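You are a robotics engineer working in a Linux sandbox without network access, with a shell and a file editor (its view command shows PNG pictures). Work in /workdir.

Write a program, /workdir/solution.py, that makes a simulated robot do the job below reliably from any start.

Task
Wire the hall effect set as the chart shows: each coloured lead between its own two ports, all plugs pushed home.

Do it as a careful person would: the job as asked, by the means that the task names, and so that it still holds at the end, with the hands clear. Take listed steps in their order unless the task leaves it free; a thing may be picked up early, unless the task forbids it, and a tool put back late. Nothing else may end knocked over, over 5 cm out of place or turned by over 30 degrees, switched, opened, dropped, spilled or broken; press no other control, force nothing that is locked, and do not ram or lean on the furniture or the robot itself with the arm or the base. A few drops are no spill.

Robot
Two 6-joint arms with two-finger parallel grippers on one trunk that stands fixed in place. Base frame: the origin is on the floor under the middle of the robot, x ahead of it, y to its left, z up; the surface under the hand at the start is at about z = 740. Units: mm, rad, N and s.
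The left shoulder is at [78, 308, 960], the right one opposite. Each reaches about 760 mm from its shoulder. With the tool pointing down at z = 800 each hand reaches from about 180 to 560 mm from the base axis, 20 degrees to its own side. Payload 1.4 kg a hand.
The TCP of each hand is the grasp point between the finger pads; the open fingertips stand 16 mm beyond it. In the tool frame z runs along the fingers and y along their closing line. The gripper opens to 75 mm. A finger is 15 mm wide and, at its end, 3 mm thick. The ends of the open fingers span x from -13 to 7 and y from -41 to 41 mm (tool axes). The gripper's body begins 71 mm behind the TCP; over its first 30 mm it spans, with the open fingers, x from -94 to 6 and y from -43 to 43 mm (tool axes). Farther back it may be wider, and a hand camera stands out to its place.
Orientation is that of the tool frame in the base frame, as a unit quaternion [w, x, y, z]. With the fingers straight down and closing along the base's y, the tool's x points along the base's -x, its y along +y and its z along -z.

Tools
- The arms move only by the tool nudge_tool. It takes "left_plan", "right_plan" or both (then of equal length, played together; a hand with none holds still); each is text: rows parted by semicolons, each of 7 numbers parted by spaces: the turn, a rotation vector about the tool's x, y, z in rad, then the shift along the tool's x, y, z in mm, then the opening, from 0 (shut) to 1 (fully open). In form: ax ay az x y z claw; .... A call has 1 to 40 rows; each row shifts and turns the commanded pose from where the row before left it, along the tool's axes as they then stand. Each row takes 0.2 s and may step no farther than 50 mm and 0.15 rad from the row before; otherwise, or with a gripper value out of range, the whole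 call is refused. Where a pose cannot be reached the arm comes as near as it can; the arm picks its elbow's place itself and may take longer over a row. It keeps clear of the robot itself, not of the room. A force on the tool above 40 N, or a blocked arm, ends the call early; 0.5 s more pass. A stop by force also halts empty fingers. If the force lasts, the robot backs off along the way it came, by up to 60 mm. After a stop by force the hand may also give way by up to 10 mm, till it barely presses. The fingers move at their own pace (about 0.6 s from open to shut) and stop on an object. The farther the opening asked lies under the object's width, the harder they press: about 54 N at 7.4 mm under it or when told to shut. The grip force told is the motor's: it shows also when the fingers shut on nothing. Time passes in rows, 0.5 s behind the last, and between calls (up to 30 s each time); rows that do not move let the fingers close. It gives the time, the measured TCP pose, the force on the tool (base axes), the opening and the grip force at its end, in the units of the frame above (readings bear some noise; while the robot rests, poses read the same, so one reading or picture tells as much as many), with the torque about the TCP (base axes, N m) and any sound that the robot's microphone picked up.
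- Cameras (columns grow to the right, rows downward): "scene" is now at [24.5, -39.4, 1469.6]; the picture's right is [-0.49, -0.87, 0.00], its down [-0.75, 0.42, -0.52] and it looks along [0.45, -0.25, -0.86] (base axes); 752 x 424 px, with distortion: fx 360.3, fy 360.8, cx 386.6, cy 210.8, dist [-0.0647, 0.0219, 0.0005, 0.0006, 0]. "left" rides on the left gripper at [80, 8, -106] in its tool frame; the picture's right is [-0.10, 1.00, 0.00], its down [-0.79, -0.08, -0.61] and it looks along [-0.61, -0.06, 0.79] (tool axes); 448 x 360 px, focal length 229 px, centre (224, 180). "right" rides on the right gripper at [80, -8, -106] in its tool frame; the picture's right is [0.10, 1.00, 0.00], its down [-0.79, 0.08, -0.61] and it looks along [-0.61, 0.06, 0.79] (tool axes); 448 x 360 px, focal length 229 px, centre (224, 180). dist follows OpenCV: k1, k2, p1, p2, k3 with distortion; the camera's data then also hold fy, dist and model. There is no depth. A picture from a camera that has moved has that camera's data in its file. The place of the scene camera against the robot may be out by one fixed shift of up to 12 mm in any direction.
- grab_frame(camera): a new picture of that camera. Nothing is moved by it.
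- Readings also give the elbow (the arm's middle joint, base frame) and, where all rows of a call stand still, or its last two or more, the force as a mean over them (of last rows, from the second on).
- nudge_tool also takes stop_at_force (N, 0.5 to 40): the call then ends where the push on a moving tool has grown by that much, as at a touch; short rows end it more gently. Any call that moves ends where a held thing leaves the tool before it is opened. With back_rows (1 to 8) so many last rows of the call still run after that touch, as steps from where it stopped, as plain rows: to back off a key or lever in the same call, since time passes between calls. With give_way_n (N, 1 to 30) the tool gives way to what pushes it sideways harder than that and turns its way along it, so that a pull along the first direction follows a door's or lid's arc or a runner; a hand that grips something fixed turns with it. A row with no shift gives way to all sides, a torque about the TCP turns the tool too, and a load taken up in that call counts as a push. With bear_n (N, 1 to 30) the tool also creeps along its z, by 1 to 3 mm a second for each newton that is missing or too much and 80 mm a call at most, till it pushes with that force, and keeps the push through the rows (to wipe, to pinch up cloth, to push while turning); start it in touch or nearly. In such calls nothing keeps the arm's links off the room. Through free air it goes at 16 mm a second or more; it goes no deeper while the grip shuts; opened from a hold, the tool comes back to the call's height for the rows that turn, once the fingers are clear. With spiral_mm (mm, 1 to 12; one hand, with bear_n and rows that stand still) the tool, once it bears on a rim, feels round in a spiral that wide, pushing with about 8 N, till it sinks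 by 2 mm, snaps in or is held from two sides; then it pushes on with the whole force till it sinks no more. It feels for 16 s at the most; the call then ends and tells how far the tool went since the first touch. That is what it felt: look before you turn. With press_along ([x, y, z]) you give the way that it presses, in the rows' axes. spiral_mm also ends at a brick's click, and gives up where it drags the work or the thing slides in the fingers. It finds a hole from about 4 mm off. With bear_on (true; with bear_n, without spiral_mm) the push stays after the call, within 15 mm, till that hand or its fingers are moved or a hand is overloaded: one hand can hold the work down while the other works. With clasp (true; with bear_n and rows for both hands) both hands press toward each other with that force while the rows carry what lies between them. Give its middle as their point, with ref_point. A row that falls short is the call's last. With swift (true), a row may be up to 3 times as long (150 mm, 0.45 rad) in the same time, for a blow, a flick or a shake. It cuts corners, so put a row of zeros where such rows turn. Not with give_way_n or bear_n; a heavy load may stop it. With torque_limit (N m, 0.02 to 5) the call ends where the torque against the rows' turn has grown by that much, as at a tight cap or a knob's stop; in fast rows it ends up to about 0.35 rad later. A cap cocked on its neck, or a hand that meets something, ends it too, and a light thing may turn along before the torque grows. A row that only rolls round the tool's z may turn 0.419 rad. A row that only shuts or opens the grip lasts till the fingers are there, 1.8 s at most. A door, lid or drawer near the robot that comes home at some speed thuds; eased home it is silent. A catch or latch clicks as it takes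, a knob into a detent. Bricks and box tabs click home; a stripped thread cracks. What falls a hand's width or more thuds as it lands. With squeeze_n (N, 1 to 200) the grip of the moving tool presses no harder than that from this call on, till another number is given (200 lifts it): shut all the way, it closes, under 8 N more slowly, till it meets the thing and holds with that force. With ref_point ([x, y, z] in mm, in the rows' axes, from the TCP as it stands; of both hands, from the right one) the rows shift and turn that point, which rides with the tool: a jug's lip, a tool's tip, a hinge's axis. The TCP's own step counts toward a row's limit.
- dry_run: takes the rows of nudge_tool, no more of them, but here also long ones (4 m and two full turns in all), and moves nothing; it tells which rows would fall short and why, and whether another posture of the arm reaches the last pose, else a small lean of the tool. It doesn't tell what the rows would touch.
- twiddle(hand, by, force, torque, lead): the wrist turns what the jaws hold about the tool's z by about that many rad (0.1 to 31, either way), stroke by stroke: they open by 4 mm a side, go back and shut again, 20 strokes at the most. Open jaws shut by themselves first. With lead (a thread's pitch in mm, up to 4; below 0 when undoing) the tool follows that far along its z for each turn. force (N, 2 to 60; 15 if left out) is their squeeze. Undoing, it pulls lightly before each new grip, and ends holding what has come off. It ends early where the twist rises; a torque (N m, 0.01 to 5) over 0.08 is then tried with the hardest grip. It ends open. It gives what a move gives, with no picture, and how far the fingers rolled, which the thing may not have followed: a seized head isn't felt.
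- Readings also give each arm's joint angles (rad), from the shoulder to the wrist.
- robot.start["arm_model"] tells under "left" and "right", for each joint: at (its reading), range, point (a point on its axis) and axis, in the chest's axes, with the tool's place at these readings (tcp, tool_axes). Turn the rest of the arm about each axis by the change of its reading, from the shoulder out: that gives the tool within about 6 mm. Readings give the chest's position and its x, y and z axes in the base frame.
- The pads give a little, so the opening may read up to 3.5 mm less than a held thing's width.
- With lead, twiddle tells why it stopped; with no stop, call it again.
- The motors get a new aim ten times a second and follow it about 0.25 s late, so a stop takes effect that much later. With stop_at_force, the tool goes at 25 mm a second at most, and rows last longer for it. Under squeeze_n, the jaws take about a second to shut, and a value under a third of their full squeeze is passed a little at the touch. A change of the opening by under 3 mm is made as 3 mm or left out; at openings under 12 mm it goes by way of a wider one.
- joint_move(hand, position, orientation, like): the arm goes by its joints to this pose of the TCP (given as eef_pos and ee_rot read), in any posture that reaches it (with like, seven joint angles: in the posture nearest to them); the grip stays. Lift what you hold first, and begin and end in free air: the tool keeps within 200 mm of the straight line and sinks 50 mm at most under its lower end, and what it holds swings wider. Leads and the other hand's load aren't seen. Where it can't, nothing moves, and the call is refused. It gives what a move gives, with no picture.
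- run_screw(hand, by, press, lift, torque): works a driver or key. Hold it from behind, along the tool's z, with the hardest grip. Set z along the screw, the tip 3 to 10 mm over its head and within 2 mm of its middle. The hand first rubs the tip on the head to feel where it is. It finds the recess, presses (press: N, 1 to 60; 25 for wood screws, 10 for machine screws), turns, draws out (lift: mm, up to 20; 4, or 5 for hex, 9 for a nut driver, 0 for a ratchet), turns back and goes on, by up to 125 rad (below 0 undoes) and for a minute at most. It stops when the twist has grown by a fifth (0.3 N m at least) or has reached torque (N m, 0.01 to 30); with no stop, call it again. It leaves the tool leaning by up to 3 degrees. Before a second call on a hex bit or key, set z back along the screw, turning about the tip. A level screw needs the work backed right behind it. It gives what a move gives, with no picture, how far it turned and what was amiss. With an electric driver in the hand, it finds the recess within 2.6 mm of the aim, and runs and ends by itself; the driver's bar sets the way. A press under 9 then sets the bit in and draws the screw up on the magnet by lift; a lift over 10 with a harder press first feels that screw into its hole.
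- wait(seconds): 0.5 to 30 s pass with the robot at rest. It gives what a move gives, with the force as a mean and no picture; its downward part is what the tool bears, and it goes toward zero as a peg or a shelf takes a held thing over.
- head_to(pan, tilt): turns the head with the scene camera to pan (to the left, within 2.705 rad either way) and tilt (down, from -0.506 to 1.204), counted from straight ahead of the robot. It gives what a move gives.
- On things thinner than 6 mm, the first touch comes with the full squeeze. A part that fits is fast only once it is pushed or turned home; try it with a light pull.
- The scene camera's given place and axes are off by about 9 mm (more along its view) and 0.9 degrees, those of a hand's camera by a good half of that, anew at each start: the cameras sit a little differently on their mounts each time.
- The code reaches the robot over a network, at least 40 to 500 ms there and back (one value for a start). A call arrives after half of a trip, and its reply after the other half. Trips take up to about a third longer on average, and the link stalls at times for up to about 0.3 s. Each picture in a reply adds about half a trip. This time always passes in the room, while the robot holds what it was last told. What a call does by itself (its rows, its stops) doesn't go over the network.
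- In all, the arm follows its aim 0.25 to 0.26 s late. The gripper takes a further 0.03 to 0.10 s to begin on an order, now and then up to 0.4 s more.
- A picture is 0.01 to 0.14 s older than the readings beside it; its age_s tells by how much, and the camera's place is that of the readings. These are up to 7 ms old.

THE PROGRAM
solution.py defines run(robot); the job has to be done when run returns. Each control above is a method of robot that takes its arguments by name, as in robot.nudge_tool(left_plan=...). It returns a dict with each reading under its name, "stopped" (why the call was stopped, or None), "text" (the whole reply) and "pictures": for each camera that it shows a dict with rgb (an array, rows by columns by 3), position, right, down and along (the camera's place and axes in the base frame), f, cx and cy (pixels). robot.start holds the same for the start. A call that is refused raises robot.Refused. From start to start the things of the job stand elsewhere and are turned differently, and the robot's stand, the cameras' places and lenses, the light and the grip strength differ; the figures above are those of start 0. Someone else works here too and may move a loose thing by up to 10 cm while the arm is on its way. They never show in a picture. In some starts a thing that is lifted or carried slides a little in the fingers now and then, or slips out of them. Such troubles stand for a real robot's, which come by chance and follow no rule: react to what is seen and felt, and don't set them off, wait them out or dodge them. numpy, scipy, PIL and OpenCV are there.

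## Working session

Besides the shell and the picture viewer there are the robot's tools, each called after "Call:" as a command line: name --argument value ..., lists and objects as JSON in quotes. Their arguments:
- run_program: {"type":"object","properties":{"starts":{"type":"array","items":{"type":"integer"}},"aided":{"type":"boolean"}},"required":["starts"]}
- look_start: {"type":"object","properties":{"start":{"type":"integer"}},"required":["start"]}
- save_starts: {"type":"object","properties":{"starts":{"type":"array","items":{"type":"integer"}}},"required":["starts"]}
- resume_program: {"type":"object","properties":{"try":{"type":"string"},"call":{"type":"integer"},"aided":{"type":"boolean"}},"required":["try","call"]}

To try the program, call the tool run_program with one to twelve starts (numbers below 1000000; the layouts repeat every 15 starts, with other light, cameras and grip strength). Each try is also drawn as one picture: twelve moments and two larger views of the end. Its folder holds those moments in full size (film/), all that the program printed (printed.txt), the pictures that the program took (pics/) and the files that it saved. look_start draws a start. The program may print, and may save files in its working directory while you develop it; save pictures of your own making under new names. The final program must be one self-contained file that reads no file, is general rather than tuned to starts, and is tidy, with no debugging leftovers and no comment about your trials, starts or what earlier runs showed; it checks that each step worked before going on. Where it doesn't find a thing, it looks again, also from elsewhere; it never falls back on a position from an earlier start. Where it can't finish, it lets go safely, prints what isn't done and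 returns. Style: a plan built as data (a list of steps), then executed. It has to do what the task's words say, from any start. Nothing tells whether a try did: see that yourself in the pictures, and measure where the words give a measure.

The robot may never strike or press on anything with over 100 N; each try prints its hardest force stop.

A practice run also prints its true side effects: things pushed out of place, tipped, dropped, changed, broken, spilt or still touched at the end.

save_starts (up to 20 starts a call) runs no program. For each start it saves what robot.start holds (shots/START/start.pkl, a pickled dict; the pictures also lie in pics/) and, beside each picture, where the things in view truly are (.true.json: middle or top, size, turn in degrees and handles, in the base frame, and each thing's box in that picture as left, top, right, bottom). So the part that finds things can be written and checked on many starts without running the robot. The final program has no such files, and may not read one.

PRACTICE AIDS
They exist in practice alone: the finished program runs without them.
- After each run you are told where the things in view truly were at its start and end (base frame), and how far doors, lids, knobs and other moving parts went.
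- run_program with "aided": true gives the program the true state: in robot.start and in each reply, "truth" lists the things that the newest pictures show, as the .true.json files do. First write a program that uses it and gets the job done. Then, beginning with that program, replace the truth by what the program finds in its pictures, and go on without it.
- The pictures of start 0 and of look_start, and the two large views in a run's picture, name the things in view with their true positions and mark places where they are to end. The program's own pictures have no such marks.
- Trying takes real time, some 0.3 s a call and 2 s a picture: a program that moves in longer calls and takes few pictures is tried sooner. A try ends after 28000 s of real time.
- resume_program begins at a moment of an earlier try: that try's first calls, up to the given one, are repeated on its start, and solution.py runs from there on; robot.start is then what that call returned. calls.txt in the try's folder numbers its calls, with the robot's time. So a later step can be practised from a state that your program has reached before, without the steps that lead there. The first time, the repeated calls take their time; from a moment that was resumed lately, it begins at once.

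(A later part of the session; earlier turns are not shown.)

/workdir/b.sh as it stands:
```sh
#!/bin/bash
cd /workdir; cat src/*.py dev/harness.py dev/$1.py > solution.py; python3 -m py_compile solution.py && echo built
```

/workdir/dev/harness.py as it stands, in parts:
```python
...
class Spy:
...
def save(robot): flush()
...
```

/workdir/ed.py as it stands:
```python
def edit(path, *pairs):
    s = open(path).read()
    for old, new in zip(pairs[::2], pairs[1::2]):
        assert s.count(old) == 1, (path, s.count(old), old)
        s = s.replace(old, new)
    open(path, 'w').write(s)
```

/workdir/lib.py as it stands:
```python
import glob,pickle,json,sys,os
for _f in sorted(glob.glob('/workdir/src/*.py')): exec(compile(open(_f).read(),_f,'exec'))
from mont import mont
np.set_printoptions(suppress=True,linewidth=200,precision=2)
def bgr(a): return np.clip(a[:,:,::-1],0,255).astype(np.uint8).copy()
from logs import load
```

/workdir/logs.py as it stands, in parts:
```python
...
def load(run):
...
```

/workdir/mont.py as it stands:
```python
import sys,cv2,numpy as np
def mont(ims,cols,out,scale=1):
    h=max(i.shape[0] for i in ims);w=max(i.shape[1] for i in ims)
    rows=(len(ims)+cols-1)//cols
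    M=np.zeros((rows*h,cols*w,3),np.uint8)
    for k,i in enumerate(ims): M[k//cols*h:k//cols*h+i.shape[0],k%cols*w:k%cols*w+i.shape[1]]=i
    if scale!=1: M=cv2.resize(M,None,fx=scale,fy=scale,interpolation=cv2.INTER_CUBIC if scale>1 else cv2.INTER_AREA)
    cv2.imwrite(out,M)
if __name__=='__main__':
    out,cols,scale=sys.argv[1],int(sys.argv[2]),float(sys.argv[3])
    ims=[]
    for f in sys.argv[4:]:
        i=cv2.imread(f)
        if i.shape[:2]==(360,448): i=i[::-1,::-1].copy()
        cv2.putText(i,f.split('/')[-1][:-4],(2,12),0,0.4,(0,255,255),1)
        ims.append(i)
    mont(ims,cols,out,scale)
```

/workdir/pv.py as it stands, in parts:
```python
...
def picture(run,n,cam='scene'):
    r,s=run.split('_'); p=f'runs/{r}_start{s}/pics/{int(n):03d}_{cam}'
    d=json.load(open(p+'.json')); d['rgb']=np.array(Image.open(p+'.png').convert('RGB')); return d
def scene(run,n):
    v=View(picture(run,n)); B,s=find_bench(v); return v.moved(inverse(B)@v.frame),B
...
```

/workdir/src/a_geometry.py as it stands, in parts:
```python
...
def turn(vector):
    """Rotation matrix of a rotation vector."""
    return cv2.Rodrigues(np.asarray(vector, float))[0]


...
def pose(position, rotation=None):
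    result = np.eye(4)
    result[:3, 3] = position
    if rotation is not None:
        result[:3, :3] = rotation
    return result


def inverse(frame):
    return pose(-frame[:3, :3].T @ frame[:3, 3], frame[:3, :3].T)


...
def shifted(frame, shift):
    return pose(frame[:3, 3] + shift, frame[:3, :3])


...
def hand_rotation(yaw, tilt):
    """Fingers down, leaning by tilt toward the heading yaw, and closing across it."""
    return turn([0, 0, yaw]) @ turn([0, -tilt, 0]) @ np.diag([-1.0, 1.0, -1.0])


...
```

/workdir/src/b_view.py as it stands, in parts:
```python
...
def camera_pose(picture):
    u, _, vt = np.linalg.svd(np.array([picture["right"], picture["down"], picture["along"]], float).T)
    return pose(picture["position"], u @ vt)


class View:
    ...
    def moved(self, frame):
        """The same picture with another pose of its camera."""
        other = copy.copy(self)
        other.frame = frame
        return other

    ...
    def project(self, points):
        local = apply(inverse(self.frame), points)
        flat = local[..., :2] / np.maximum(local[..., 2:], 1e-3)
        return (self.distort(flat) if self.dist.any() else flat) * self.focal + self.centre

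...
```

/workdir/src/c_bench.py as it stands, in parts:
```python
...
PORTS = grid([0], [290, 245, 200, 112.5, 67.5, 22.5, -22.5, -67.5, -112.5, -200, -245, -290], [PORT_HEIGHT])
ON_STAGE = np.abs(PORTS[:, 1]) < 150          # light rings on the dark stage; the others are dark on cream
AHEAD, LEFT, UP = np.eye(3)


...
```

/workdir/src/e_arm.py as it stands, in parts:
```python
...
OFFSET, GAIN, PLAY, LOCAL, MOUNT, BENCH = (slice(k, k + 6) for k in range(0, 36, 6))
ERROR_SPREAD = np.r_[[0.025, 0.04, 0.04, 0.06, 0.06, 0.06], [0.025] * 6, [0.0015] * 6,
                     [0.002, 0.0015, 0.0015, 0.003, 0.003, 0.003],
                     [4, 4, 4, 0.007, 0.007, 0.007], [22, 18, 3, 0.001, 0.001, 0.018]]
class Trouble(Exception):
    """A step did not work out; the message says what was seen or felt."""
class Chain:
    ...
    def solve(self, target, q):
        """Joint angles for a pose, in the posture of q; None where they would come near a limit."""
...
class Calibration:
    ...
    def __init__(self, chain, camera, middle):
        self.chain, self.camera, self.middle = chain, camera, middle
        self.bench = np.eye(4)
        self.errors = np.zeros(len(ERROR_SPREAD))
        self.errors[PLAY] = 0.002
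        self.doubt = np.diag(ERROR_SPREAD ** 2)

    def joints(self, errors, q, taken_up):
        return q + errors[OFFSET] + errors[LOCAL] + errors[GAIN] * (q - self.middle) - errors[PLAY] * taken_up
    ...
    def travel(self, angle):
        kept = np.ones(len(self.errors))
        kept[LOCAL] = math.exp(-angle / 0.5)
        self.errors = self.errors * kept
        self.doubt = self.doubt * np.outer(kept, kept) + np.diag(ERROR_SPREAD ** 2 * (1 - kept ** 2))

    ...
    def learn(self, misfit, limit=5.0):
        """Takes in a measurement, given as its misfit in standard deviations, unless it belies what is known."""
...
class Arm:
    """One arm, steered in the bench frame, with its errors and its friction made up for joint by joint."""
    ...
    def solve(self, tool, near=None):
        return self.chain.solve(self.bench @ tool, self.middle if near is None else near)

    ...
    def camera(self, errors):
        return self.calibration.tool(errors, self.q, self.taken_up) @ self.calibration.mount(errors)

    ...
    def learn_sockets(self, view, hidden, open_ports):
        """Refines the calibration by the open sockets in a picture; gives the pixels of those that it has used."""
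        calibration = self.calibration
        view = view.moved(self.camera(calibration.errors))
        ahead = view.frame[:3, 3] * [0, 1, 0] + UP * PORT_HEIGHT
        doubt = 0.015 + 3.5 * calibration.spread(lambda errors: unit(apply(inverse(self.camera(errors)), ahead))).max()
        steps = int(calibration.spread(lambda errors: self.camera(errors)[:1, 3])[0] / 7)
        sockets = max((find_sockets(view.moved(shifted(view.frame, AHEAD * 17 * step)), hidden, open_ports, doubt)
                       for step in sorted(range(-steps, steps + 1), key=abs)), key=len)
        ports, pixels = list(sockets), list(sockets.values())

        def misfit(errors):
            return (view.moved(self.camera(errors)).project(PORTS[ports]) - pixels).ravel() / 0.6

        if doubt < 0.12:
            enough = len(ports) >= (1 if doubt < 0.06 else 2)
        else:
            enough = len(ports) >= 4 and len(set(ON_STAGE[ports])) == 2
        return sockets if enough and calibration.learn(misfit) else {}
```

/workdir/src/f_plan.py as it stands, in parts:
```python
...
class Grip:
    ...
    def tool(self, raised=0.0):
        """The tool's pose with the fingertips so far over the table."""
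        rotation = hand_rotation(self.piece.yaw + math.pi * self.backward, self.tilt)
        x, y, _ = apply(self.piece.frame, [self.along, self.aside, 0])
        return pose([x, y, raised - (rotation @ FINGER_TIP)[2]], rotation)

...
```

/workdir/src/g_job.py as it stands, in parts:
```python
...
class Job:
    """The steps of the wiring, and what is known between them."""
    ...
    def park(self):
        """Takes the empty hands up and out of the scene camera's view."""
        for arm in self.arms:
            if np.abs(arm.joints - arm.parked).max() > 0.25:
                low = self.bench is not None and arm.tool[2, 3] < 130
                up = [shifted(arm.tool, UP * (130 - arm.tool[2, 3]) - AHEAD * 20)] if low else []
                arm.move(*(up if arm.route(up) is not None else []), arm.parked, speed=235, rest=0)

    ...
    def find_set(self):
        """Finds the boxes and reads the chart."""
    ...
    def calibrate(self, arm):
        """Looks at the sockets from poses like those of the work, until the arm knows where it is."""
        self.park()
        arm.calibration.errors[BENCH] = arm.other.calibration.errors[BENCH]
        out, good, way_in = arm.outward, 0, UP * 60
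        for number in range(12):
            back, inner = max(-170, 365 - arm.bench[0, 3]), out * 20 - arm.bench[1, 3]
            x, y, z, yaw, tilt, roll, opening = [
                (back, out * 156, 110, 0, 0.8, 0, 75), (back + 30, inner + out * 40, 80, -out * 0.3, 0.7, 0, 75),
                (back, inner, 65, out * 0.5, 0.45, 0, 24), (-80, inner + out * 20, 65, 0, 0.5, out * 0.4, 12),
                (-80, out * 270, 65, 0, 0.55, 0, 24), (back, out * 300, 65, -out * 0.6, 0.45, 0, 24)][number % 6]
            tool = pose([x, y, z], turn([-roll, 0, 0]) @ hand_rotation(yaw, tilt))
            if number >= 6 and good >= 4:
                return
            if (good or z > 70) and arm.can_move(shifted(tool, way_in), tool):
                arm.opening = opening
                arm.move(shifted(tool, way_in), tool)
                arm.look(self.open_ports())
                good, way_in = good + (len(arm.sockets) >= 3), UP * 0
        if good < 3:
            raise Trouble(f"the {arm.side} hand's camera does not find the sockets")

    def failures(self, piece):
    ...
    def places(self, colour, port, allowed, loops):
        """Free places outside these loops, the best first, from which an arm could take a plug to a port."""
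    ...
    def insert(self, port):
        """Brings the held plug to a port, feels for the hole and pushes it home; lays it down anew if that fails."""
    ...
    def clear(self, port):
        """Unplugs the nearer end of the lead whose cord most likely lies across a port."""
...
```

```bash
cd /workdir && cat dev/harness.py && cat logs.py && cat pv.py && ls runs/057_start188 runs/057_start188/pics | head -60 && cat runs/057_start188/calls.txt | cut -c1-150 | head -50; cat runs/057_start188/printed.txt
```

```text
import pickle, time, sys
np.set_printoptions(suppress=True, linewidth=200, precision=2)
LOG = []
FILES = [open('log.pkl', 'wb')]
def flush(keep=0):
    while len(LOG) > keep:
        if FILES[-1].tell() > 25e6: FILES[-1].close(); FILES.append(open(f'log{len(FILES)}.pkl', 'wb'))
        pickle.dump(LOG.pop(0), FILES[-1])
    FILES[-1].flush()
HOME = {}
def watch(spy):
    job = JOBS[-1] if JOBS else None
    if not (job and job.bench is not None and spy.truth): return
    for t in spy.truth:
        if not t['name'].endswith(' plug'): continue
        p = apply(inverse(job.bench), t['centre'])
        for port in job.filled:
            colour = next(c for c in COLOURS if port in job.chart[c])
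            if t['name'].startswith(colour) and abs(p[1] - PORTS[port, 1]) < 22 and abs(p[2] - 35) < 12 and p[0] > -50:
                if HOME.get(port) != t['centre'][0]:
                    if port in HOME or t['centre'][0] % 50 != 43: print(f'    MOVED #{spy.calls} {colour} {PORT_NAMES[port]} {HOME.get(port)} -> {t["centre"]}')
                    HOME[port] = t['centre'][0]
JOBS = []
_init = Job.__init__
def init(self, robot): _init(self, robot); JOBS.append(self)
Job.__init__ = init
def note(kind, **kw): flush(6); LOG.append(dict(kind=kind, **kw))
class Spy:
    def __init__(self, robot):
        self.robot, self.start, self.Refused = robot, robot.start, robot.Refused; self.time = 0; self.calls = 0; self.job = None; self.truth = robot.start.get('truth'); pickle.dump(robot.start, FILES[0])
    def __getattr__(self, name):
        def call(**kw):
            r = getattr(self.robot, name)(**kw); self.calls += 1
            self.time = r.get('time', self.time); self.truth = r.get('truth', self.truth)
            if name == 'grab_frame': self.pic = r['pictures'][kw['camera']]; note('pic', cam=kw['camera'], pic=self.pic, truth=r.get('truth'), call=self.calls, time=self.time)
            else: note('call', name=name, kw=kw, call=self.calls, time=self.time, reply={k: v for k, v in r.items() if k != 'pictures'})
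            watch(self)
            for line in r.get('text', '').splitlines():
                if line.startswith('heard') and 'snap' not in line: print('   ', self.calls, line)
            if r.get('stopped') and 'blocked' not in r['stopped']: print('   ', self.calls, r['stopped'][:100])
            return r
        return call
_look = Arm.look
def look(self, *a, **k):
    before = self.tool; e0 = self.calibration.errors.copy(); d0 = self.calibration.doubt.copy()
    v, h = _look(self, *a, **k)
    LOG[-1].update(q=self.q.copy(), c=self.command.copy(), width=self.width, frame=v.frame, tool=self.tool, before=before, mount=self.mount, bench=self.bench, bench0=self.calibration.bench, sockets=self.sockets, errors=self.calibration.errors.copy(), e0=e0, d0=d0, args=(a, k))
    return v, h
Arm.look = look
_follow = Arm.follow
def follow(self, path, rest=1):
    q0, c0, j0, lag = self.q.copy(), self.command.copy(), self.joints, {w: l.copy() for w, l in self.lag.items()}
    n = self.robot.calls
    _follow(self, path, rest)
    if self.robot.calls > n + 2: print(f'    astray #{n + 1} {self.side} now', difference(self.chain.forward(self.joints), self.chain.forward(path[-1]))[:3].round(0))
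    note('move', side=self.side, q0=q0, c0=c0, j0=j0, lag=lag, path=np.array(path), q=self.q.copy(), c=self.command.copy(), joints=self.joints, rest=rest, time=self.reply['time'],
         err=difference(self.chain.forward(self.joints), self.chain.forward(path[-1])))
Arm.follow = follow
def save(robot): flush()
def truth_of(job):
    a = job.arm; T = [t for t in (job.robot.truth or []) if t['name'] == job.grip.piece.colour + ' plug']
    if not T: return None
    tcp = a.chain.forward(a.q)[:3, 3]; t = min(T, key=lambda t: np.linalg.norm(np.array(t['centre']) - tcp))
    return t['centre'], t['yaw'], t.get('tilt')
def traced(name):
    f = getattr(Job, name)
    def g(self, *a, **k):
        d = a[0]
        if isinstance(d, Grip): d = f'{d.arm.side} {d.piece} tilt {d.tilt} back {d.backward} cost {d.cost:.1f}' + f' lead {d.piece.lead:.0f} plug {d.piece.plug().position[:2].round()}' * bool(d.piece.lead)
        elif isinstance(d, list): d = d[0][:3, 3]
        print(f'[{self.robot.time:.0f} #{self.robot.calls}] {name} {d}'); note('step', name=name, arg=str(d), call=self.robot.calls, time=self.robot.time)
        r = f(self, *a, **k)
        if name == 'pick' and (self.grip.risk > 2 or self.grip.piece.lead): print(f'    held risk {self.grip.risk:.1f} width {self.arm.width}')
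        return r
    setattr(Job, name, g)
for _n in ('pick', 'lift_out', 'set_down', 'draw_out', 'insert', 'reseat', 'press_again', 'clear', 'start_over'): traced(_n)
FIT = []
_fit = fit_held_plug
def fit_held_plug(view, ground, colour, held):
    r = _fit(view, ground, colour, held); FIT[:] = r; return r
_measure = Job.look_at_plug
def look_at_plug(self, taken, least):
    r = _measure(self, taken, least); d = inverse(taken) @ FIT[0]
    for l in LOG[-1:]:
        if l['kind'] == 'pic': l.update(held0=taken.copy(), held=self.held.copy(), colour=self.grip.piece.colour, true=truth_of(self), fit=FIT[1])
    LOOK[:] = [f'#{self.robot.calls} fit {FIT[1]:.2f} pitch {math.degrees(math.asin(d[2, 0])):.0f} pin {(apply(d, PIN) - PIN).round(1)} sock {len(self.arm.sockets)}']
    if not (r and roll_for(self.arm, self.held, 5 if self.arm.outward > 0 else 6)): print('    look', *LOOK, truth_of(self) or '', self.arm.width)
    return r
Job.look_at_plug = look_at_plug
SEQ, LOOK, TOUCH = [], [], []
_shove = Job.shove
def shove(self, port, roll, force, wiggle=None):
    TOUCH[:] = self.pin_in(port), truth_of(self)
    d = _shove(self, port, roll, force, wiggle)
    if force == 3 and d >= 11: print('    nothing met', PORT_NAMES[port], d)
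    SEQ.append(f"{force}{'W' if wiggle == WIDE_WIGGLE else ''}:{d:.1f}" + '!' * bool(self.arm.has_heard('snap')) + (f"({(truth_of(self)[0][0] - 18) % 50 - 25:.0f})" if truth_of(self) else ''))
    return d
Job.shove = shove
_sinks = Job.sinks_in
def sinks_in(self, port, roll, met):
    t0, tr0 = TOUCH; SEQ[:] = SEQ[-1:]
    r = _sinks(self, port, roll, met)
    note('push', port=port, side=self.arm.side, roll=roll, touch=t0, true0=tr0, seq=list(SEQ), ok=r, true1=truth_of(self), colour=self.grip.piece.colour, held=self.held.copy(), call=self.robot.calls)
    print('    try', PORT_NAMES[port], *LOOK, 'roll', abs(roll), 'touch', t0.round(1), tr0 or '', *SEQ, 'IN' if r else 'miss'); SEQ.clear()
    return r
Job.sinks_in = sinks_in
_home = Job.push_home
def push_home(self, port, roll):
    r = _home(self, port, roll); print('    home', *SEQ, *['UNSEATED'] * (not r)); note('home', seq=list(SEQ), port=port, colour=self.grip.piece.colour); SEQ.clear()
    return r
Job.push_home = push_home
_pull = Job.pull_out
def pull_out(self, port, roll, forces):
    r = _pull(self, port, roll, forces); print('    pull', *SEQ, 'OUT' if r else 'STAYS', truth_of(self) or ''); SEQ.clear()
    return r
Job.pull_out = pull_out
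_report = Job.report
def report(self):
    _report(self); self.robot.job = self
    for v, _ in itertools.islice(self.scene_views(), 1): pass
Job.report = report
_gaps = Job.gaps
def gaps(self, ports):
    r = _gaps(self, ports); print(f'    gaps #{self.robot.calls}', *[f'{PORT_NAMES[p]} {r[p]:.2f}' if p in r else f'{PORT_NAMES[p]} ?' for p in ports]); return r
Job.gaps = gaps
import pickle,glob
def load(run):
    items=[]
    for name in sorted(glob.glob(run+'/log*.pkl'),key=lambda n:(len(n),n)):
        with open(name,'rb') as f:
            while True:
                try: items.append(pickle.load(f))
                except Exception: break
    if isinstance(items[0],tuple): return items[0]
    return items[0],items[1:]
# pv.py 035_101:53 ... [colour] : plan views of saved scene pictures with the plugs found
from lib import *
from PIL import Image
def picture(run,n,cam='scene'):
    r,s=run.split('_'); p=f'runs/{r}_start{s}/pics/{int(n):03d}_{cam}'
    d=json.load(open(p+'.json')); d['rgb']=np.array(Image.open(p+'.png').convert('RGB')); return d
def scene(run,n):
    v=View(picture(run,n)); B,s=find_bench(v); return v.moved(inverse(B)@v.frame),B
def plan(v,k=1.5,x0=70,x1=-370,y0=470):
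    area=plane_grid(np.array([x0,y0,5.5]),-LEFT,-AHEAD,np.arange(0,2*y0,1/k),np.arange(0,x0-x1,1/k))
    to=lambda p:(int((y0-p[1])*k),int((x0-p[0])*k))
    return v.project(area),to
if __name__=='__main__':
    ims=[]; cols=[a for a in sys.argv[1:] if ':' not in a] or COLOURS
    for a in sys.argv[1:]:
        if ':' not in a: continue
        run,n=a.split(':'); v,B=scene(run,n); S=Survey(v); px,to=plan(v,1.0)
        im=bgr(sample(v.rgb,px)); sh=(np.nan_to_num(sample(S.shares[cols[0]],px),nan=.15).clip(0,1)*255).astype(np.uint8); sh=np.dstack([sh]*3).copy()
        for c in cols:
            P=S.plugs(c); print(a,c,[(p,round(p.score,2)) for p in P])
            for p in P: cv2.arrowedLine(sh,to(p.position),to(apply(p.frame,PIN)),(0,0,255),1)
        ims+=[im,sh]
    mont(ims,2,'v/a.png')
runs/057_start188:
calls.txt
film
film.png
pics
printed.txt
solution.py

runs/057_start188/pics:
000_left.json
000_left.png
000_right.json
000_right.png
000_scene.json
000_scene.png
005_scene.json
005_scene.png
008_left.json
008_left.png
012_left.json
012_left.png
015_left.json
015_left.png
019_left.json
019_left.png
024_left.json
024_left.png
027_left.json
027_left.png
031_left.json
031_left.png
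034_left.json
034_left.png
1 2.8 s nudge_tool
2 5.6 s nudge_tool
3 6.8 s head_to
4 6.8 s grab_frame
5 7.1 s dry_run
6 10.5 s nudge_tool
7 10.6 s grab_frame
8 11.3 s dry_run
9 13.1 s nudge_tool
10 13.2 s grab_frame
11 14.0 s dry_run
12 15.9 s nudge_tool
13 16.0 s grab_frame
14 16.8 s dry_run
15 18.7 s nudge_tool
16 18.8 s grab_frame
17 22.8 s nudge_tool
18 22.9 s dry_run
19 26.3 s nudge_tool
20 26.4 s grab_frame
21 27.0 s dry_run
22 28.8 s nudge_tool
23 28.9 s grab_frame
24 29.6 s dry_run
25 31.6 s nudge_tool
26 31.7 s grab_frame
27 32.4 s dry_run
28 34.4 s nudge_tool
29 34.5 s grab_frame
30 38.6 s nudge_tool
Could not calibrate the left arm: Trouble("the left hand's camera does not find the sockets")
Could not calibrate the left arm: Trouble("the left hand's camera does not find the sockets")
Not done: the red lead is not plugged into port OUT+.
Not done: the red lead is not plugged into port 1.
Not done: the yellow lead is not plugged into port 2.
Not done: the yellow lead is not plugged into port HI.
Not done: the green lead is not plugged into port GUARD.
Not done: the green lead is not plugged into port SHIELD.
Not done: the blue lead is not plugged into port 4.
Not done: the blue lead is not plugged into port LO.
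Not done: the white lead is not plugged into port PROBE.
Not done: the white lead is not plugged into port FIELD.
Not done: the black lead is not plugged into port OUT-.
Not done: the black lead is not plugged into port 3.
```

Call:
save_starts --starts '[188]'

```text
shots/188: start.pkl, pics/000_scene.true.json, pics/000_right.true.json, pics/000_left.true.json
```

```bash
cd /workdir && cat > dev/c1.py <<'EOF'
import traceback
_find_sockets = find_sockets
def find_sockets(view, hidden, ports, doubt):
    r = _find_sockets(view, hidden, ports, doubt); DOUBT[:] = [doubt]; TRIED.append(sorted(r)); return r
DOUBT, TRIED, COST = [], [], []
_ls = least_squares
def least_squares(f, z, **k):
    r = _ls(f, z, **k)
    if len(z) == 36: COST.append(f'{2 * r.cost:.0f}/{25 + 2 * (len(r.fun) - 36)}')
    return r
_look2 = Arm.look
def look(self, *a, **k):
    TRIED.clear(); COST.clear(); r = _look2(self, *a, **k)
    print(self.side[0], self.robot.calls, f'doubt {DOUBT[0]:.2f}', max(TRIED, key=len), *COST, 'used', len(self.sockets)); return r
Arm.look = look
def run(robot):
    robot = Spy(robot); job = Job(robot)
    try:
        job.find_set()
        for arm in job.arms:
            try: job.calibrate(arm)
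            except Trouble as t: print(t)
            z = arm.calibration.errors / ERROR_SPREAD
            print(arm.side, 'offset', z[OFFSET].round(1), 'bench', z[BENCH].round(1))
        job.park()
    except Exception as e: print(traceback.format_exc())
    finally: save(robot)
EOF
./b.sh c1
```

```text
built
```

Call:
run_program --starts '[188]' --aided true

```text
start 188: the program ran to its end; ended at 51 s after 46 calls; force stops 0; side effects: none; picture: runs/059_start188/film.png
truly, at the start (base frame, mm): blue lead middle [336.0, 244.0, 744.0]; blue plug middle [427.0, 331.0, 745.0], turned -65.0 degrees; blue plug middle [455.0, 248.0, 746.0], turned -64.0 degrees; red lead middle [386.0, 180.0, 743.0]; red plug middle [508.0, 211.0, 745.0], turned -94.0 degrees; red plug middle [492.0, 128.0, 745.0], turned -95.0 degrees; white lead middle [354.0, 108.0, 743.0]; white plug middle [471.0, 74.0, 745.0], turned -125.0 degrees; white plug middle [422.0, 6.0, 745.0], turned -126.0 degrees; black lead middle [379.0, -113.0, 743.0]; black plug middle [492.0, -65.0, 745.0], turned -87.0 degrees; black plug middle [496.0, -150.0, 745.0], turned -87.0 degrees; yellow lead middle [261.0, -199.0, 743.0]; yellow plug middle [372.0, -146.0, 746.0], turned -86.0 degrees; yellow plug middle [378.0, -235.0, 745.0], turned -86.0 degrees; green lead middle [319.0, -302.0, 743.0]
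truly, at the end (base frame, mm): blue lead middle [336.0, 244.0, 744.0]; blue plug middle [427.0, 331.0, 745.0], turned -65.0 degrees; blue plug middle [455.0, 248.0, 746.0], turned -64.0 degrees; red lead middle [386.0, 180.0, 743.0]; red plug middle [508.0, 211.0, 745.0], turned -94.0 degrees; red plug middle [492.0, 128.0, 745.0], turned -95.0 degrees; white lead middle [354.0, 108.0, 743.0]; white plug middle [471.0, 74.0, 745.0], turned -125.0 degrees; white plug middle [422.0, 6.0, 745.0], turned -126.0 degrees; black lead middle [379.0, -113.0, 743.0]; black plug middle [492.0, -65.0, 745.0], turned -87.0 degrees; black plug middle [496.0, -150.0, 745.0], turned -87.0 degrees; yellow lead middle [261.0, -199.0, 743.0]; yellow plug middle [372.0, -146.0, 746.0], turned -86.0 degrees; yellow plug middle [378.0, -235.0, 745.0], turned -86.0 degrees; green lead middle [319.0, -302.0, 743.0]
l 7 doubt 0.43 [2, 4, 5, 6, 7, 8] 4/49 used 6
l 10 doubt 0.08 [1, 2, 3, 4, 5, 8, 9, 10, 11] 1/61 used 9
l 13 doubt 0.10 [0, 5, 6, 7] 2/33 0/41 used 4
l 16 doubt 0.07 [1, 2, 5, 6, 7, 8, 9] 1/53 used 7
    astray #18 left now [ 3. -1. -1.]
l 21 doubt 0.06 [2, 3, 4] 1/29 2/37 used 3
l 24 doubt 0.05 [0, 9, 10, 11] 0/29 0/41 used 4
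left offset [-0.5 -0.   0.1  0.6  0.2 -0.9] bench [-0.6 -1.3 -0.3 -0.1 -0.   0.5]
    astray #27 right now [ 0. -1.  2.]
r 30 doubt 0.45 [3, 4, 5, 6, 7, 8, 9, 10, 11] 1/29 3/61 used 9
r 33 doubt 0.15 [0, 1, 3, 4, 5, 7, 8] 2/53 used 7
r 36 doubt 0.08 [3, 4, 9, 10, 11] 0/29 1/45 used 5
r 39 doubt 0.07 [0, 1, 2, 3, 4, 7, 8] 1/53 used 7
r 42 doubt 0.06 [7, 8, 9] 3/29 2/37 used 3
r 45 doubt 0.05 [0, 1, 2, 11] 2/33 1/41 used 4
right offset [ 0.  -0.2 -0.3 -1.2 -0.5  0.4] bench [ 0.5 -1.2 -0.3 -0.   0.   0.6]
```

```bash
cd /workdir && cat > tq2.py <<'EOF'
from pv import *
run=sys.argv[1]
start=pickle.load(open('shots/188/start.pkl','rb'))
class R: pass
robot=R(); robot.start=start
arm=Arm(robot,'left')
v,B=scene(run,5); arm.calibration.bench=B; print(B[:3,3],math.atan2(B[1,0],B[0,0]))
_fs=find_sockets
def find_sockets(view,hidden,ports,doubt):
    r=_fs(view,hidden,ports,doubt); print('   x',view.frame[0,3].round(),'doubt',round(doubt,2),sorted(r)); return r
_ls=least_squares
def least_squares(f,z,**k):
    r=_ls(f,z,**k); print('   cost',round(2*r.cost,1),len(r.fun)-36); return r
import lib
lib.find_sockets=find_sockets; lib.least_squares=least_squares
for n in sys.argv[2:]:
    p=picture(run,n,'left'); tool=camera_pose(p)@inverse(arm.calibration.camera)
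    arm.q=arm.chain.solve(tool,arm.middle); arm.command=arm.q.copy(); arm.width=74.9
    robot.grab_frame=lambda camera:{'pictures':{camera:p}}
    print(n,arm.tool[:3,3]); arm.look(list(range(12))); print(sorted(arm.sockets))
EOF
python3 tq2.py 057_188 8 12 15; ls runs/059_start188/pics | head -12;  python3 tq2.py 059_188 8 12
```

```text
[565.75 -28.25 740.  ] -0.0019999999999999445
8 [-171.82  156.52  106.54]
   x -304.0 doubt 0.43 [2, 4, 5, 6, 7, 8]
   x -321.0 doubt 0.43 [4, 5, 6, 7, 8]
   x -287.0 doubt 0.43 [1, 2, 5, 6, 7, 8]
   x -338.0 doubt 0.43 [5, 6, 7, 8]
   x -270.0 doubt 0.43 [0, 1, 2, 4]
   x -355.0 doubt 0.43 []
   x -253.0 doubt 0.43 [1, 2, 4, 5, 6, 7, 8]
   cost 300.1 14
[]
12 [-141.74   87.74   79.66]
   x -263.0 doubt 0.46 [3, 4, 5, 8, 9, 10]
   x -280.0 doubt 0.46 [4, 5, 8, 9, 10]
   x -246.0 doubt 0.46 [2, 3, 4, 5, 7]
   x -297.0 doubt 0.46 [8, 9, 10, 11]
   x -229.0 doubt 0.46 [2, 4, 5, 6, 8, 9, 10, 11]
   x -314.0 doubt 0.46 [10, 11]
   x -212.0 doubt 0.46 [2, 4, 5, 6, 8, 9, 10, 11]
   cost 686.4 16
[]
15 [-170.27  156.43  109.9 ]
   x -303.0 doubt 0.43 [2, 4, 5, 6, 7, 8]
   x -320.0 doubt 0.43 [4, 5, 6, 7, 8]
   x -286.0 doubt 0.43 [1, 2, 5, 6, 7, 8]
   x -337.0 doubt 0.43 [4, 5, 6, 7, 8]
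   x -269.0 doubt 0.43 [0, 1, 2, 4]
   x -354.0 doubt 0.43 []
   x -252.0 doubt 0.43 [1, 2, 4, 5, 6, 7, 8]
   cost 304.8 14
[]
000_left.json
000_left.png
000_right.json
000_right.png
000_scene.json
000_scene.png
005_scene.json
005_scene.png
008_left.json
008_left.png
012_left.json
012_left.png
[566.25 -28.25 740.  ] 0.0
8 [-171.71  156.03  107.2 ]
   x -304.0 doubt 0.43 [2, 4, 5, 6, 7, 8]
   x -321.0 doubt 0.43 [4, 5, 6, 7, 8]
   x -287.0 doubt 0.43 [1, 2, 5, 6, 7, 8]
   x -338.0 doubt 0.43 [5, 6, 7, 8]
   x -270.0 doubt 0.43 [0, 1, 2, 4]
   x -355.0 doubt 0.43 []
   x -253.0 doubt 0.43 [1, 2, 4, 5, 6, 7, 8]
   cost 301.4 14
[]
12 [-152.75   71.23   88.39]
   x -276.0 doubt 0.45 [3, 4, 5, 8, 9, 10]
   x -293.0 doubt 0.45 [4, 5, 8, 9, 10]
   x -259.0 doubt 0.45 [2, 4, 5, 6, 10, 11]
   x -310.0 doubt 0.45 [9, 10, 11]
   x -242.0 doubt 0.45 [2, 4, 5, 6, 10, 11]
   x -327.0 doubt 0.45 [10, 11]
   x -225.0 doubt 0.45 [2, 4, 5, 6, 8, 9, 10, 11]
   cost 712.7 16
[]
```

```bash
cd /workdir && cat > /tmp/e1.py <<'EOF'
import sys; sys.path.insert(0,'/workdir')
from ed import edit
edit('src/e_arm.py',
'''        self.bench = np.eye(4)
        self.errors = np.zeros(len(ERROR_SPREAD))
''','''        self.bench = np.eye(4)
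        self.forget()

    def forget(self):
        self.errors = np.zeros(len(ERROR_SPREAD))
''',
'''        sockets = max((find_sockets(view.moved(shifted(view.frame, AHEAD * 17 * step)), hidden, open_ports, doubt)
                       for step in sorted(range(-steps, steps + 1), key=abs)), key=len)
        ports, pixels = list(sockets), list(sockets.values())

        def misfit(errors):
            return (view.moved(self.camera(errors)).project(PORTS[ports]) - pixels).ravel() / 0.6

        if doubt < 0.12:
            enough = len(ports) >= (1 if doubt < 0.06 else 2)
        else:
            enough = len(ports) >= 4 and len(set(ON_STAGE[ports])) == 2
        return sockets if enough and calibration.learn(misfit) else {}
''','''        matchings = [find_sockets(view.moved(shifted(view.frame, AHEAD * 17 * step)), hidden, open_ports, doubt)
                     for step in sorted(range(-steps, steps + 1), key=abs)]

        def is_learnt(sockets):
            ports, pixels = list(sockets), list(sockets.values())
            if doubt < 0.12:
                enough = len(ports) >= (1 if doubt < 0.06 else 2)
            else:
                enough = len(ports) >= 4 and len(set(ON_STAGE[ports])) == 2
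            return enough and calibration.learn(
                lambda errors: (view.moved(self.camera(errors)).project(PORTS[ports]) - pixels).ravel() / 0.6)

        return next(filter(is_learnt, sorted(matchings, key=len, reverse=True)), {})
''')
edit('src/c_bench.py',
'''ON_STAGE = np.abs(PORTS[:, 1]) < 150          # light rings on the dark stage; the others are dark on cream
''','''ON_STAGE = np.abs(PORTS[:, 1]) < 150          # light rings on the dark stage; the others are dark on cream
LEFTMOST, RIGHTMOST = {0, 3, 9}, {2, 8, 11}   # the ports at the ends of each box
''')
edit('src/g_job.py',
'''        """Looks at the sockets from poses like those of the work, until the arm knows where it is."""
        self.park()
        arm.calibration.errors[BENCH] = arm.other.calibration.errors[BENCH]
        out, good, way_in = arm.outward, 0, UP * 60
        for number in range(12):
''','''        """Teaches an arm where it is; where that fails, begins anew from other places."""
        for aside in (0, 35, -35):
            self.park()
            arm.calibration.forget()
            arm.calibration.errors[BENCH] = arm.other.calibration.errors[BENCH]
            if self.finds_sockets(arm, aside):
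                return
        raise Trouble(f"the {arm.side} hand's camera does not find the sockets")

    def finds_sockets(self, arm, aside):
        """Looks at the sockets from poses like those of the work; gives whether they were found beyond doubt.

        Sockets that are all mistaken for their neighbours never include those at both ends of a box.
        """
        out, good, found, way_in = arm.outward, 0, set(), UP * 60
        for number in range(12):
''',
'''            tool = pose([x, y, z], turn([-roll, 0, 0]) @ hand_rotation(yaw, tilt))
            if number >= 6 and good >= 4:
                return
''','''            tool = pose([x, y + aside, z], turn([-roll, 0, 0]) @ hand_rotation(yaw, tilt))
            if number >= 6 and good >= 4:
                break
''',
'''                good, way_in = good + (len(arm.sockets) >= 3), UP * 0
        if good < 3:
            raise Trouble(f"the {arm.side} hand's camera does not find the sockets")
''','''                good, found, way_in = good + (len(arm.sockets) >= 3), found | set(arm.sockets), UP * 0
        return good >= 3 and bool(found & LEFTMOST and found & RIGHTMOST)
''')
EOF
python3 /tmp/e1.py && awk 'length>120' src/*.py; python3 tq2.py 057_188 8 12 15; ls runs | sed 's/_start.*//' | sort | uniq -c | tr '\n' ' '
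```

```text
[565.75 -28.25 740.  ] -0.0019999999999999445
8 [-171.82  156.52  106.54]
   x -304.0 doubt 0.43 [2, 4, 5, 6, 7, 8]
   x -321.0 doubt 0.43 [4, 5, 6, 7, 8]
   x -287.0 doubt 0.43 [1, 2, 5, 6, 7, 8]
   x -338.0 doubt 0.43 [5, 6, 7, 8]
   x -270.0 doubt 0.43 [0, 1, 2, 4]
   x -355.0 doubt 0.43 []
   x -253.0 doubt 0.43 [1, 2, 4, 5, 6, 7, 8]
   cost 300.1 14
   cost 3.7 12
[2, 4, 5, 6, 7, 8]
12 [-131.19  127.83   70.56]
   x -251.0 doubt 0.09 [1, 2, 3, 4, 5, 8, 9, 10, 11]
   cost 2.3 18
[1, 2, 3, 4, 5, 8, 9, 10, 11]
15 [-156.95  195.88  102.87]
   x -290.0 doubt 0.02 [0, 1, 2, 3, 4, 5, 6, 7, 8]
   cost 65.5 18
[]
      1 002       1 003       1 004       3 005       1 006       1 007       1 008       1 009       1 010       3 011       1 012       1 013       3 014       8 015      10 016      10 017       1 018       1 019       1 020       1 021      10 022       6 023       1 024      12 025       1 026       1 027      12 028       1 029      12 030      12 031       1 032       1 033      12 034      12 035       1 036      12 038      12 039      12 040       1 041       1 042       1 043       1 044       1 045       1 046       1 047       1 048       1 049      12 050       1 051       1 052       1 053       1 054      12 055      12 056      12 057       1 059 
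```

```bash
cd /workdir && cat > tq3.py <<'EOF'
# first two looks of each arm in saved runs
from pv import *
import lib,re
start=pickle.load(open('shots/188/start.pkl','rb'))
class R: pass
robot=R(); robot.start=start
_fs=find_sockets; T=[]; C=[]
def fs(view,hidden,ports,doubt):
    r=_fs(view,hidden,ports,doubt); T.append(len(r)); return r
_ls=least_squares
def ls(f,z,**k):
    r=_ls(f,z,**k)
    if len(r.fun)-36>4: C.append(round(2*r.cost))
    return r
lib.find_sockets=fs; lib.least_squares=ls
folders=[f for f in sorted(glob.glob('runs/*_start*')) if f[5:8] in '022 025 028 030 031 034 035 038 039 040 050 055 056 057'.split()]
for f in folders[int(sys.argv[1])::2]:
    run=f[5:].replace('start','')
    names=sorted(os.path.basename(p) for p in glob.glob(f+'/pics/*.png')); names=[n for n in names if not n.startswith('000') and n[3]=='_']
    try: v,B=scene(run,int([n for n in names if 'scene' in n][0][:3]))
    except Exception as e: print(run,'no scene',e); continue
    bench=np.zeros(6)
    for side in ('left','right'):
        arm=Arm(robot,side); arm.calibration.bench=B; arm.calibration.errors[BENCH]=bench; out=[]
        for n in [n for n in names if side in n][:2]:
            p=picture(run,int(n[:3]),side); tool=camera_pose(p)@inverse(arm.calibration.camera)
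            q=arm.chain.solve(tool,arm.middle)
            if q is None: continue
            arm.calibration.travel(np.linalg.norm(q-arm.q)); arm.q=q; arm.command=q.copy(); arm.width=74.9
            robot.grab_frame=lambda camera:{'pictures':{camera:p}}
            T.clear(); C.clear(); arm.look(list(range(12))); out.append(f'{T} cost {C} used {"".join("0123456789ab"[k] for k in sorted(arm.sockets))}')
        bench=arm.calibration.errors[BENCH]
        print(run,side[0],' | '.join(out),'z',np.abs(arm.calibration.errors/ERROR_SPREAD).max().round(1),flush=True)
EOF
(OMP_NUM_THREADS=1 python3 tq3.py 0 > /tmp/tq0.txt 2>&1 &) ; OMP_NUM_THREADS=1 timeout 560 python3 tq3.py 1 > /tmp/tq1.txt 2>&1; wc -l /tmp/tq?.txt; head -20 /tmp/tq1.txt
```

```text
  161 /tmp/tq0.txt
  161 /tmp/tq1.txt
  322 total
022_31 no scene list index out of range
022_33 no scene list index out of range
022_35 no scene list index out of range
022_37 no scene list index out of range
022_39 no scene list index out of range
025_41 l [9, 5, 9, 0, 9, 0, 8] cost [1] used 012345678 | [10] cost [1] used 01346789ab z 1.3
025_41 r [9, 9, 9, 7, 8, 1, 8, 1, 1] cost [1] used 3456789ab | [7, 7, 5] cost [1] used 0134678 z 1.3
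025_43 l [10, 5, 10, 4, 10, 3, 7] cost [5] used 0123456789 | [9] cost [3] used 0134789ab z 2.1
025_43 r [9, 9, 9, 8, 8, 1, 8, 0, 3] cost [1] used 3456789ab | [6] cost [2] used 034678 z 1.3
025_45 l [9, 9, 9, 5, 7, 2, 8] cost [1] used 012345678 | [9] cost [3] used 0134789ab z 1.3
025_45 r [7, 4, 7, 2, 6, 1, 6, 0, 5] cost [4] used 345689b | [7] cost [2] used 0134678 z 1.5
025_47 l [9, 9, 9, 7, 7, 5, 8, 3, 3] cost [2] used 012345678 | [7] cost [2] used 24569ab z 1.3
025_47 r [7, 7, 7, 7, 6, 5, 2, 0, 1] cost [1] used 345689b | [8] cost [1] used 01245689 z 1.3
025_49 l [9, 9, 9, 5, 8, 3, 8] cost [1] used 012345678 | [10] cost [2] used 12345789ab z 1.3
025_49 r [8, 4, 8, 0, 8, 0, 7, 0, 3] cost [1] used 345689ab | [8] cost [1] used 01245678 z 1.4
025_51 l [9, 9, 9, 0, 8, 0, 8] cost [0] used 012345678 | [8] cost [2] used 0136789a z 1.3
025_51 r [8, 7, 8, 4, 6, 3, 3, 2, 3] cost [2] used 345689ab | [7] cost [2] used 0134567 z 1.6
028_53 l [3, 1, 9, 0, 9, 0, 9] cost [4] used 012345678 | [9] cost [1] used 1234589ab z 1.5
028_53 r [10, 10, 9, 11, 9, 3, 8, 3, 6] cost [920, 3] used 23456789ab | [9] cost [2] used 012345678 z 1.3
028_55 l [8, 8, 7, 6, 4, 0, 5] cost [2] used 01234567 | [9] cost [1] used 01346789a z 1.3
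```

```bash
cd /workdir && cat > /tmp/s.py <<'EOF'
import re
L=[l for f in ('/tmp/tq0.txt','/tmp/tq1.txt') for l in open(f) if 'cost' in l]
print(len(L)); n=0
for l in L:
    c=[eval(x) for x in re.findall(r'cost (\[.*?\])',l)]; u=re.findall(r'used (\w*)',l); z=float(l.split()[-1])
    s=set(''.join(u))
    if len(c)<2 or any(len(x)!=1 or x[0]>14 for x in c) or min(map(len,u))<4 or z>2.6 or not(s&set('039') and s&set('28b')): print(l.strip()); n+=1
print(n)
EOF
python3 /tmp/s.py
```

```text
311
035_102 l [11, 8, 10, 3, 9, 0, 9] cost [946, 2] used 0123456789 | [10] cost [1] used 23456789ab z 1.3
035_110 r [7, 6, 7, 0, 7, 0, 4, 0, 4] cost [1] used 345689b | [4, 4, 4] cost [] used  z 1.3
055_170 l [6, 3, 7, 3, 7, 3, 8] cost [937, 3] used 0123456 | [10] cost [2] used 01346789ab z 1.5
056_172 r [8, 8, 8, 4, 8, 2, 7, 0, 7] cost [1] used 345689ab | [4] cost [] used  z 1.7
057_188 l [6, 5, 6, 4, 4, 0, 7] cost [300, 4] used 245678 | [9] cost [2] used 1234589ab z 1.3
057_192 l [10, 11, 10, 7, 9, 3, 8] cost [876, 2] used 0123456789 | [10] cost [2] used 23456789ab z 1.3
028_53 r [10, 10, 9, 11, 9, 3, 8, 3, 6] cost [920, 3] used 23456789ab | [9] cost [2] used 012345678 z 1.3
056_183 l [10, 10, 8, 11, 9, 6, 6] cost [892, 2] used 0123456789 | [7] cost [1] used 24569ab z 1.3
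8
```

```bash
cd /workdir && cat src/*.py > solution.py && python3 -m py_compile solution.py && cp solution.py keep/final_060.py && rm -rf keep/src_060 && cp -r src keep/src_060
```

```text
(no output)
```

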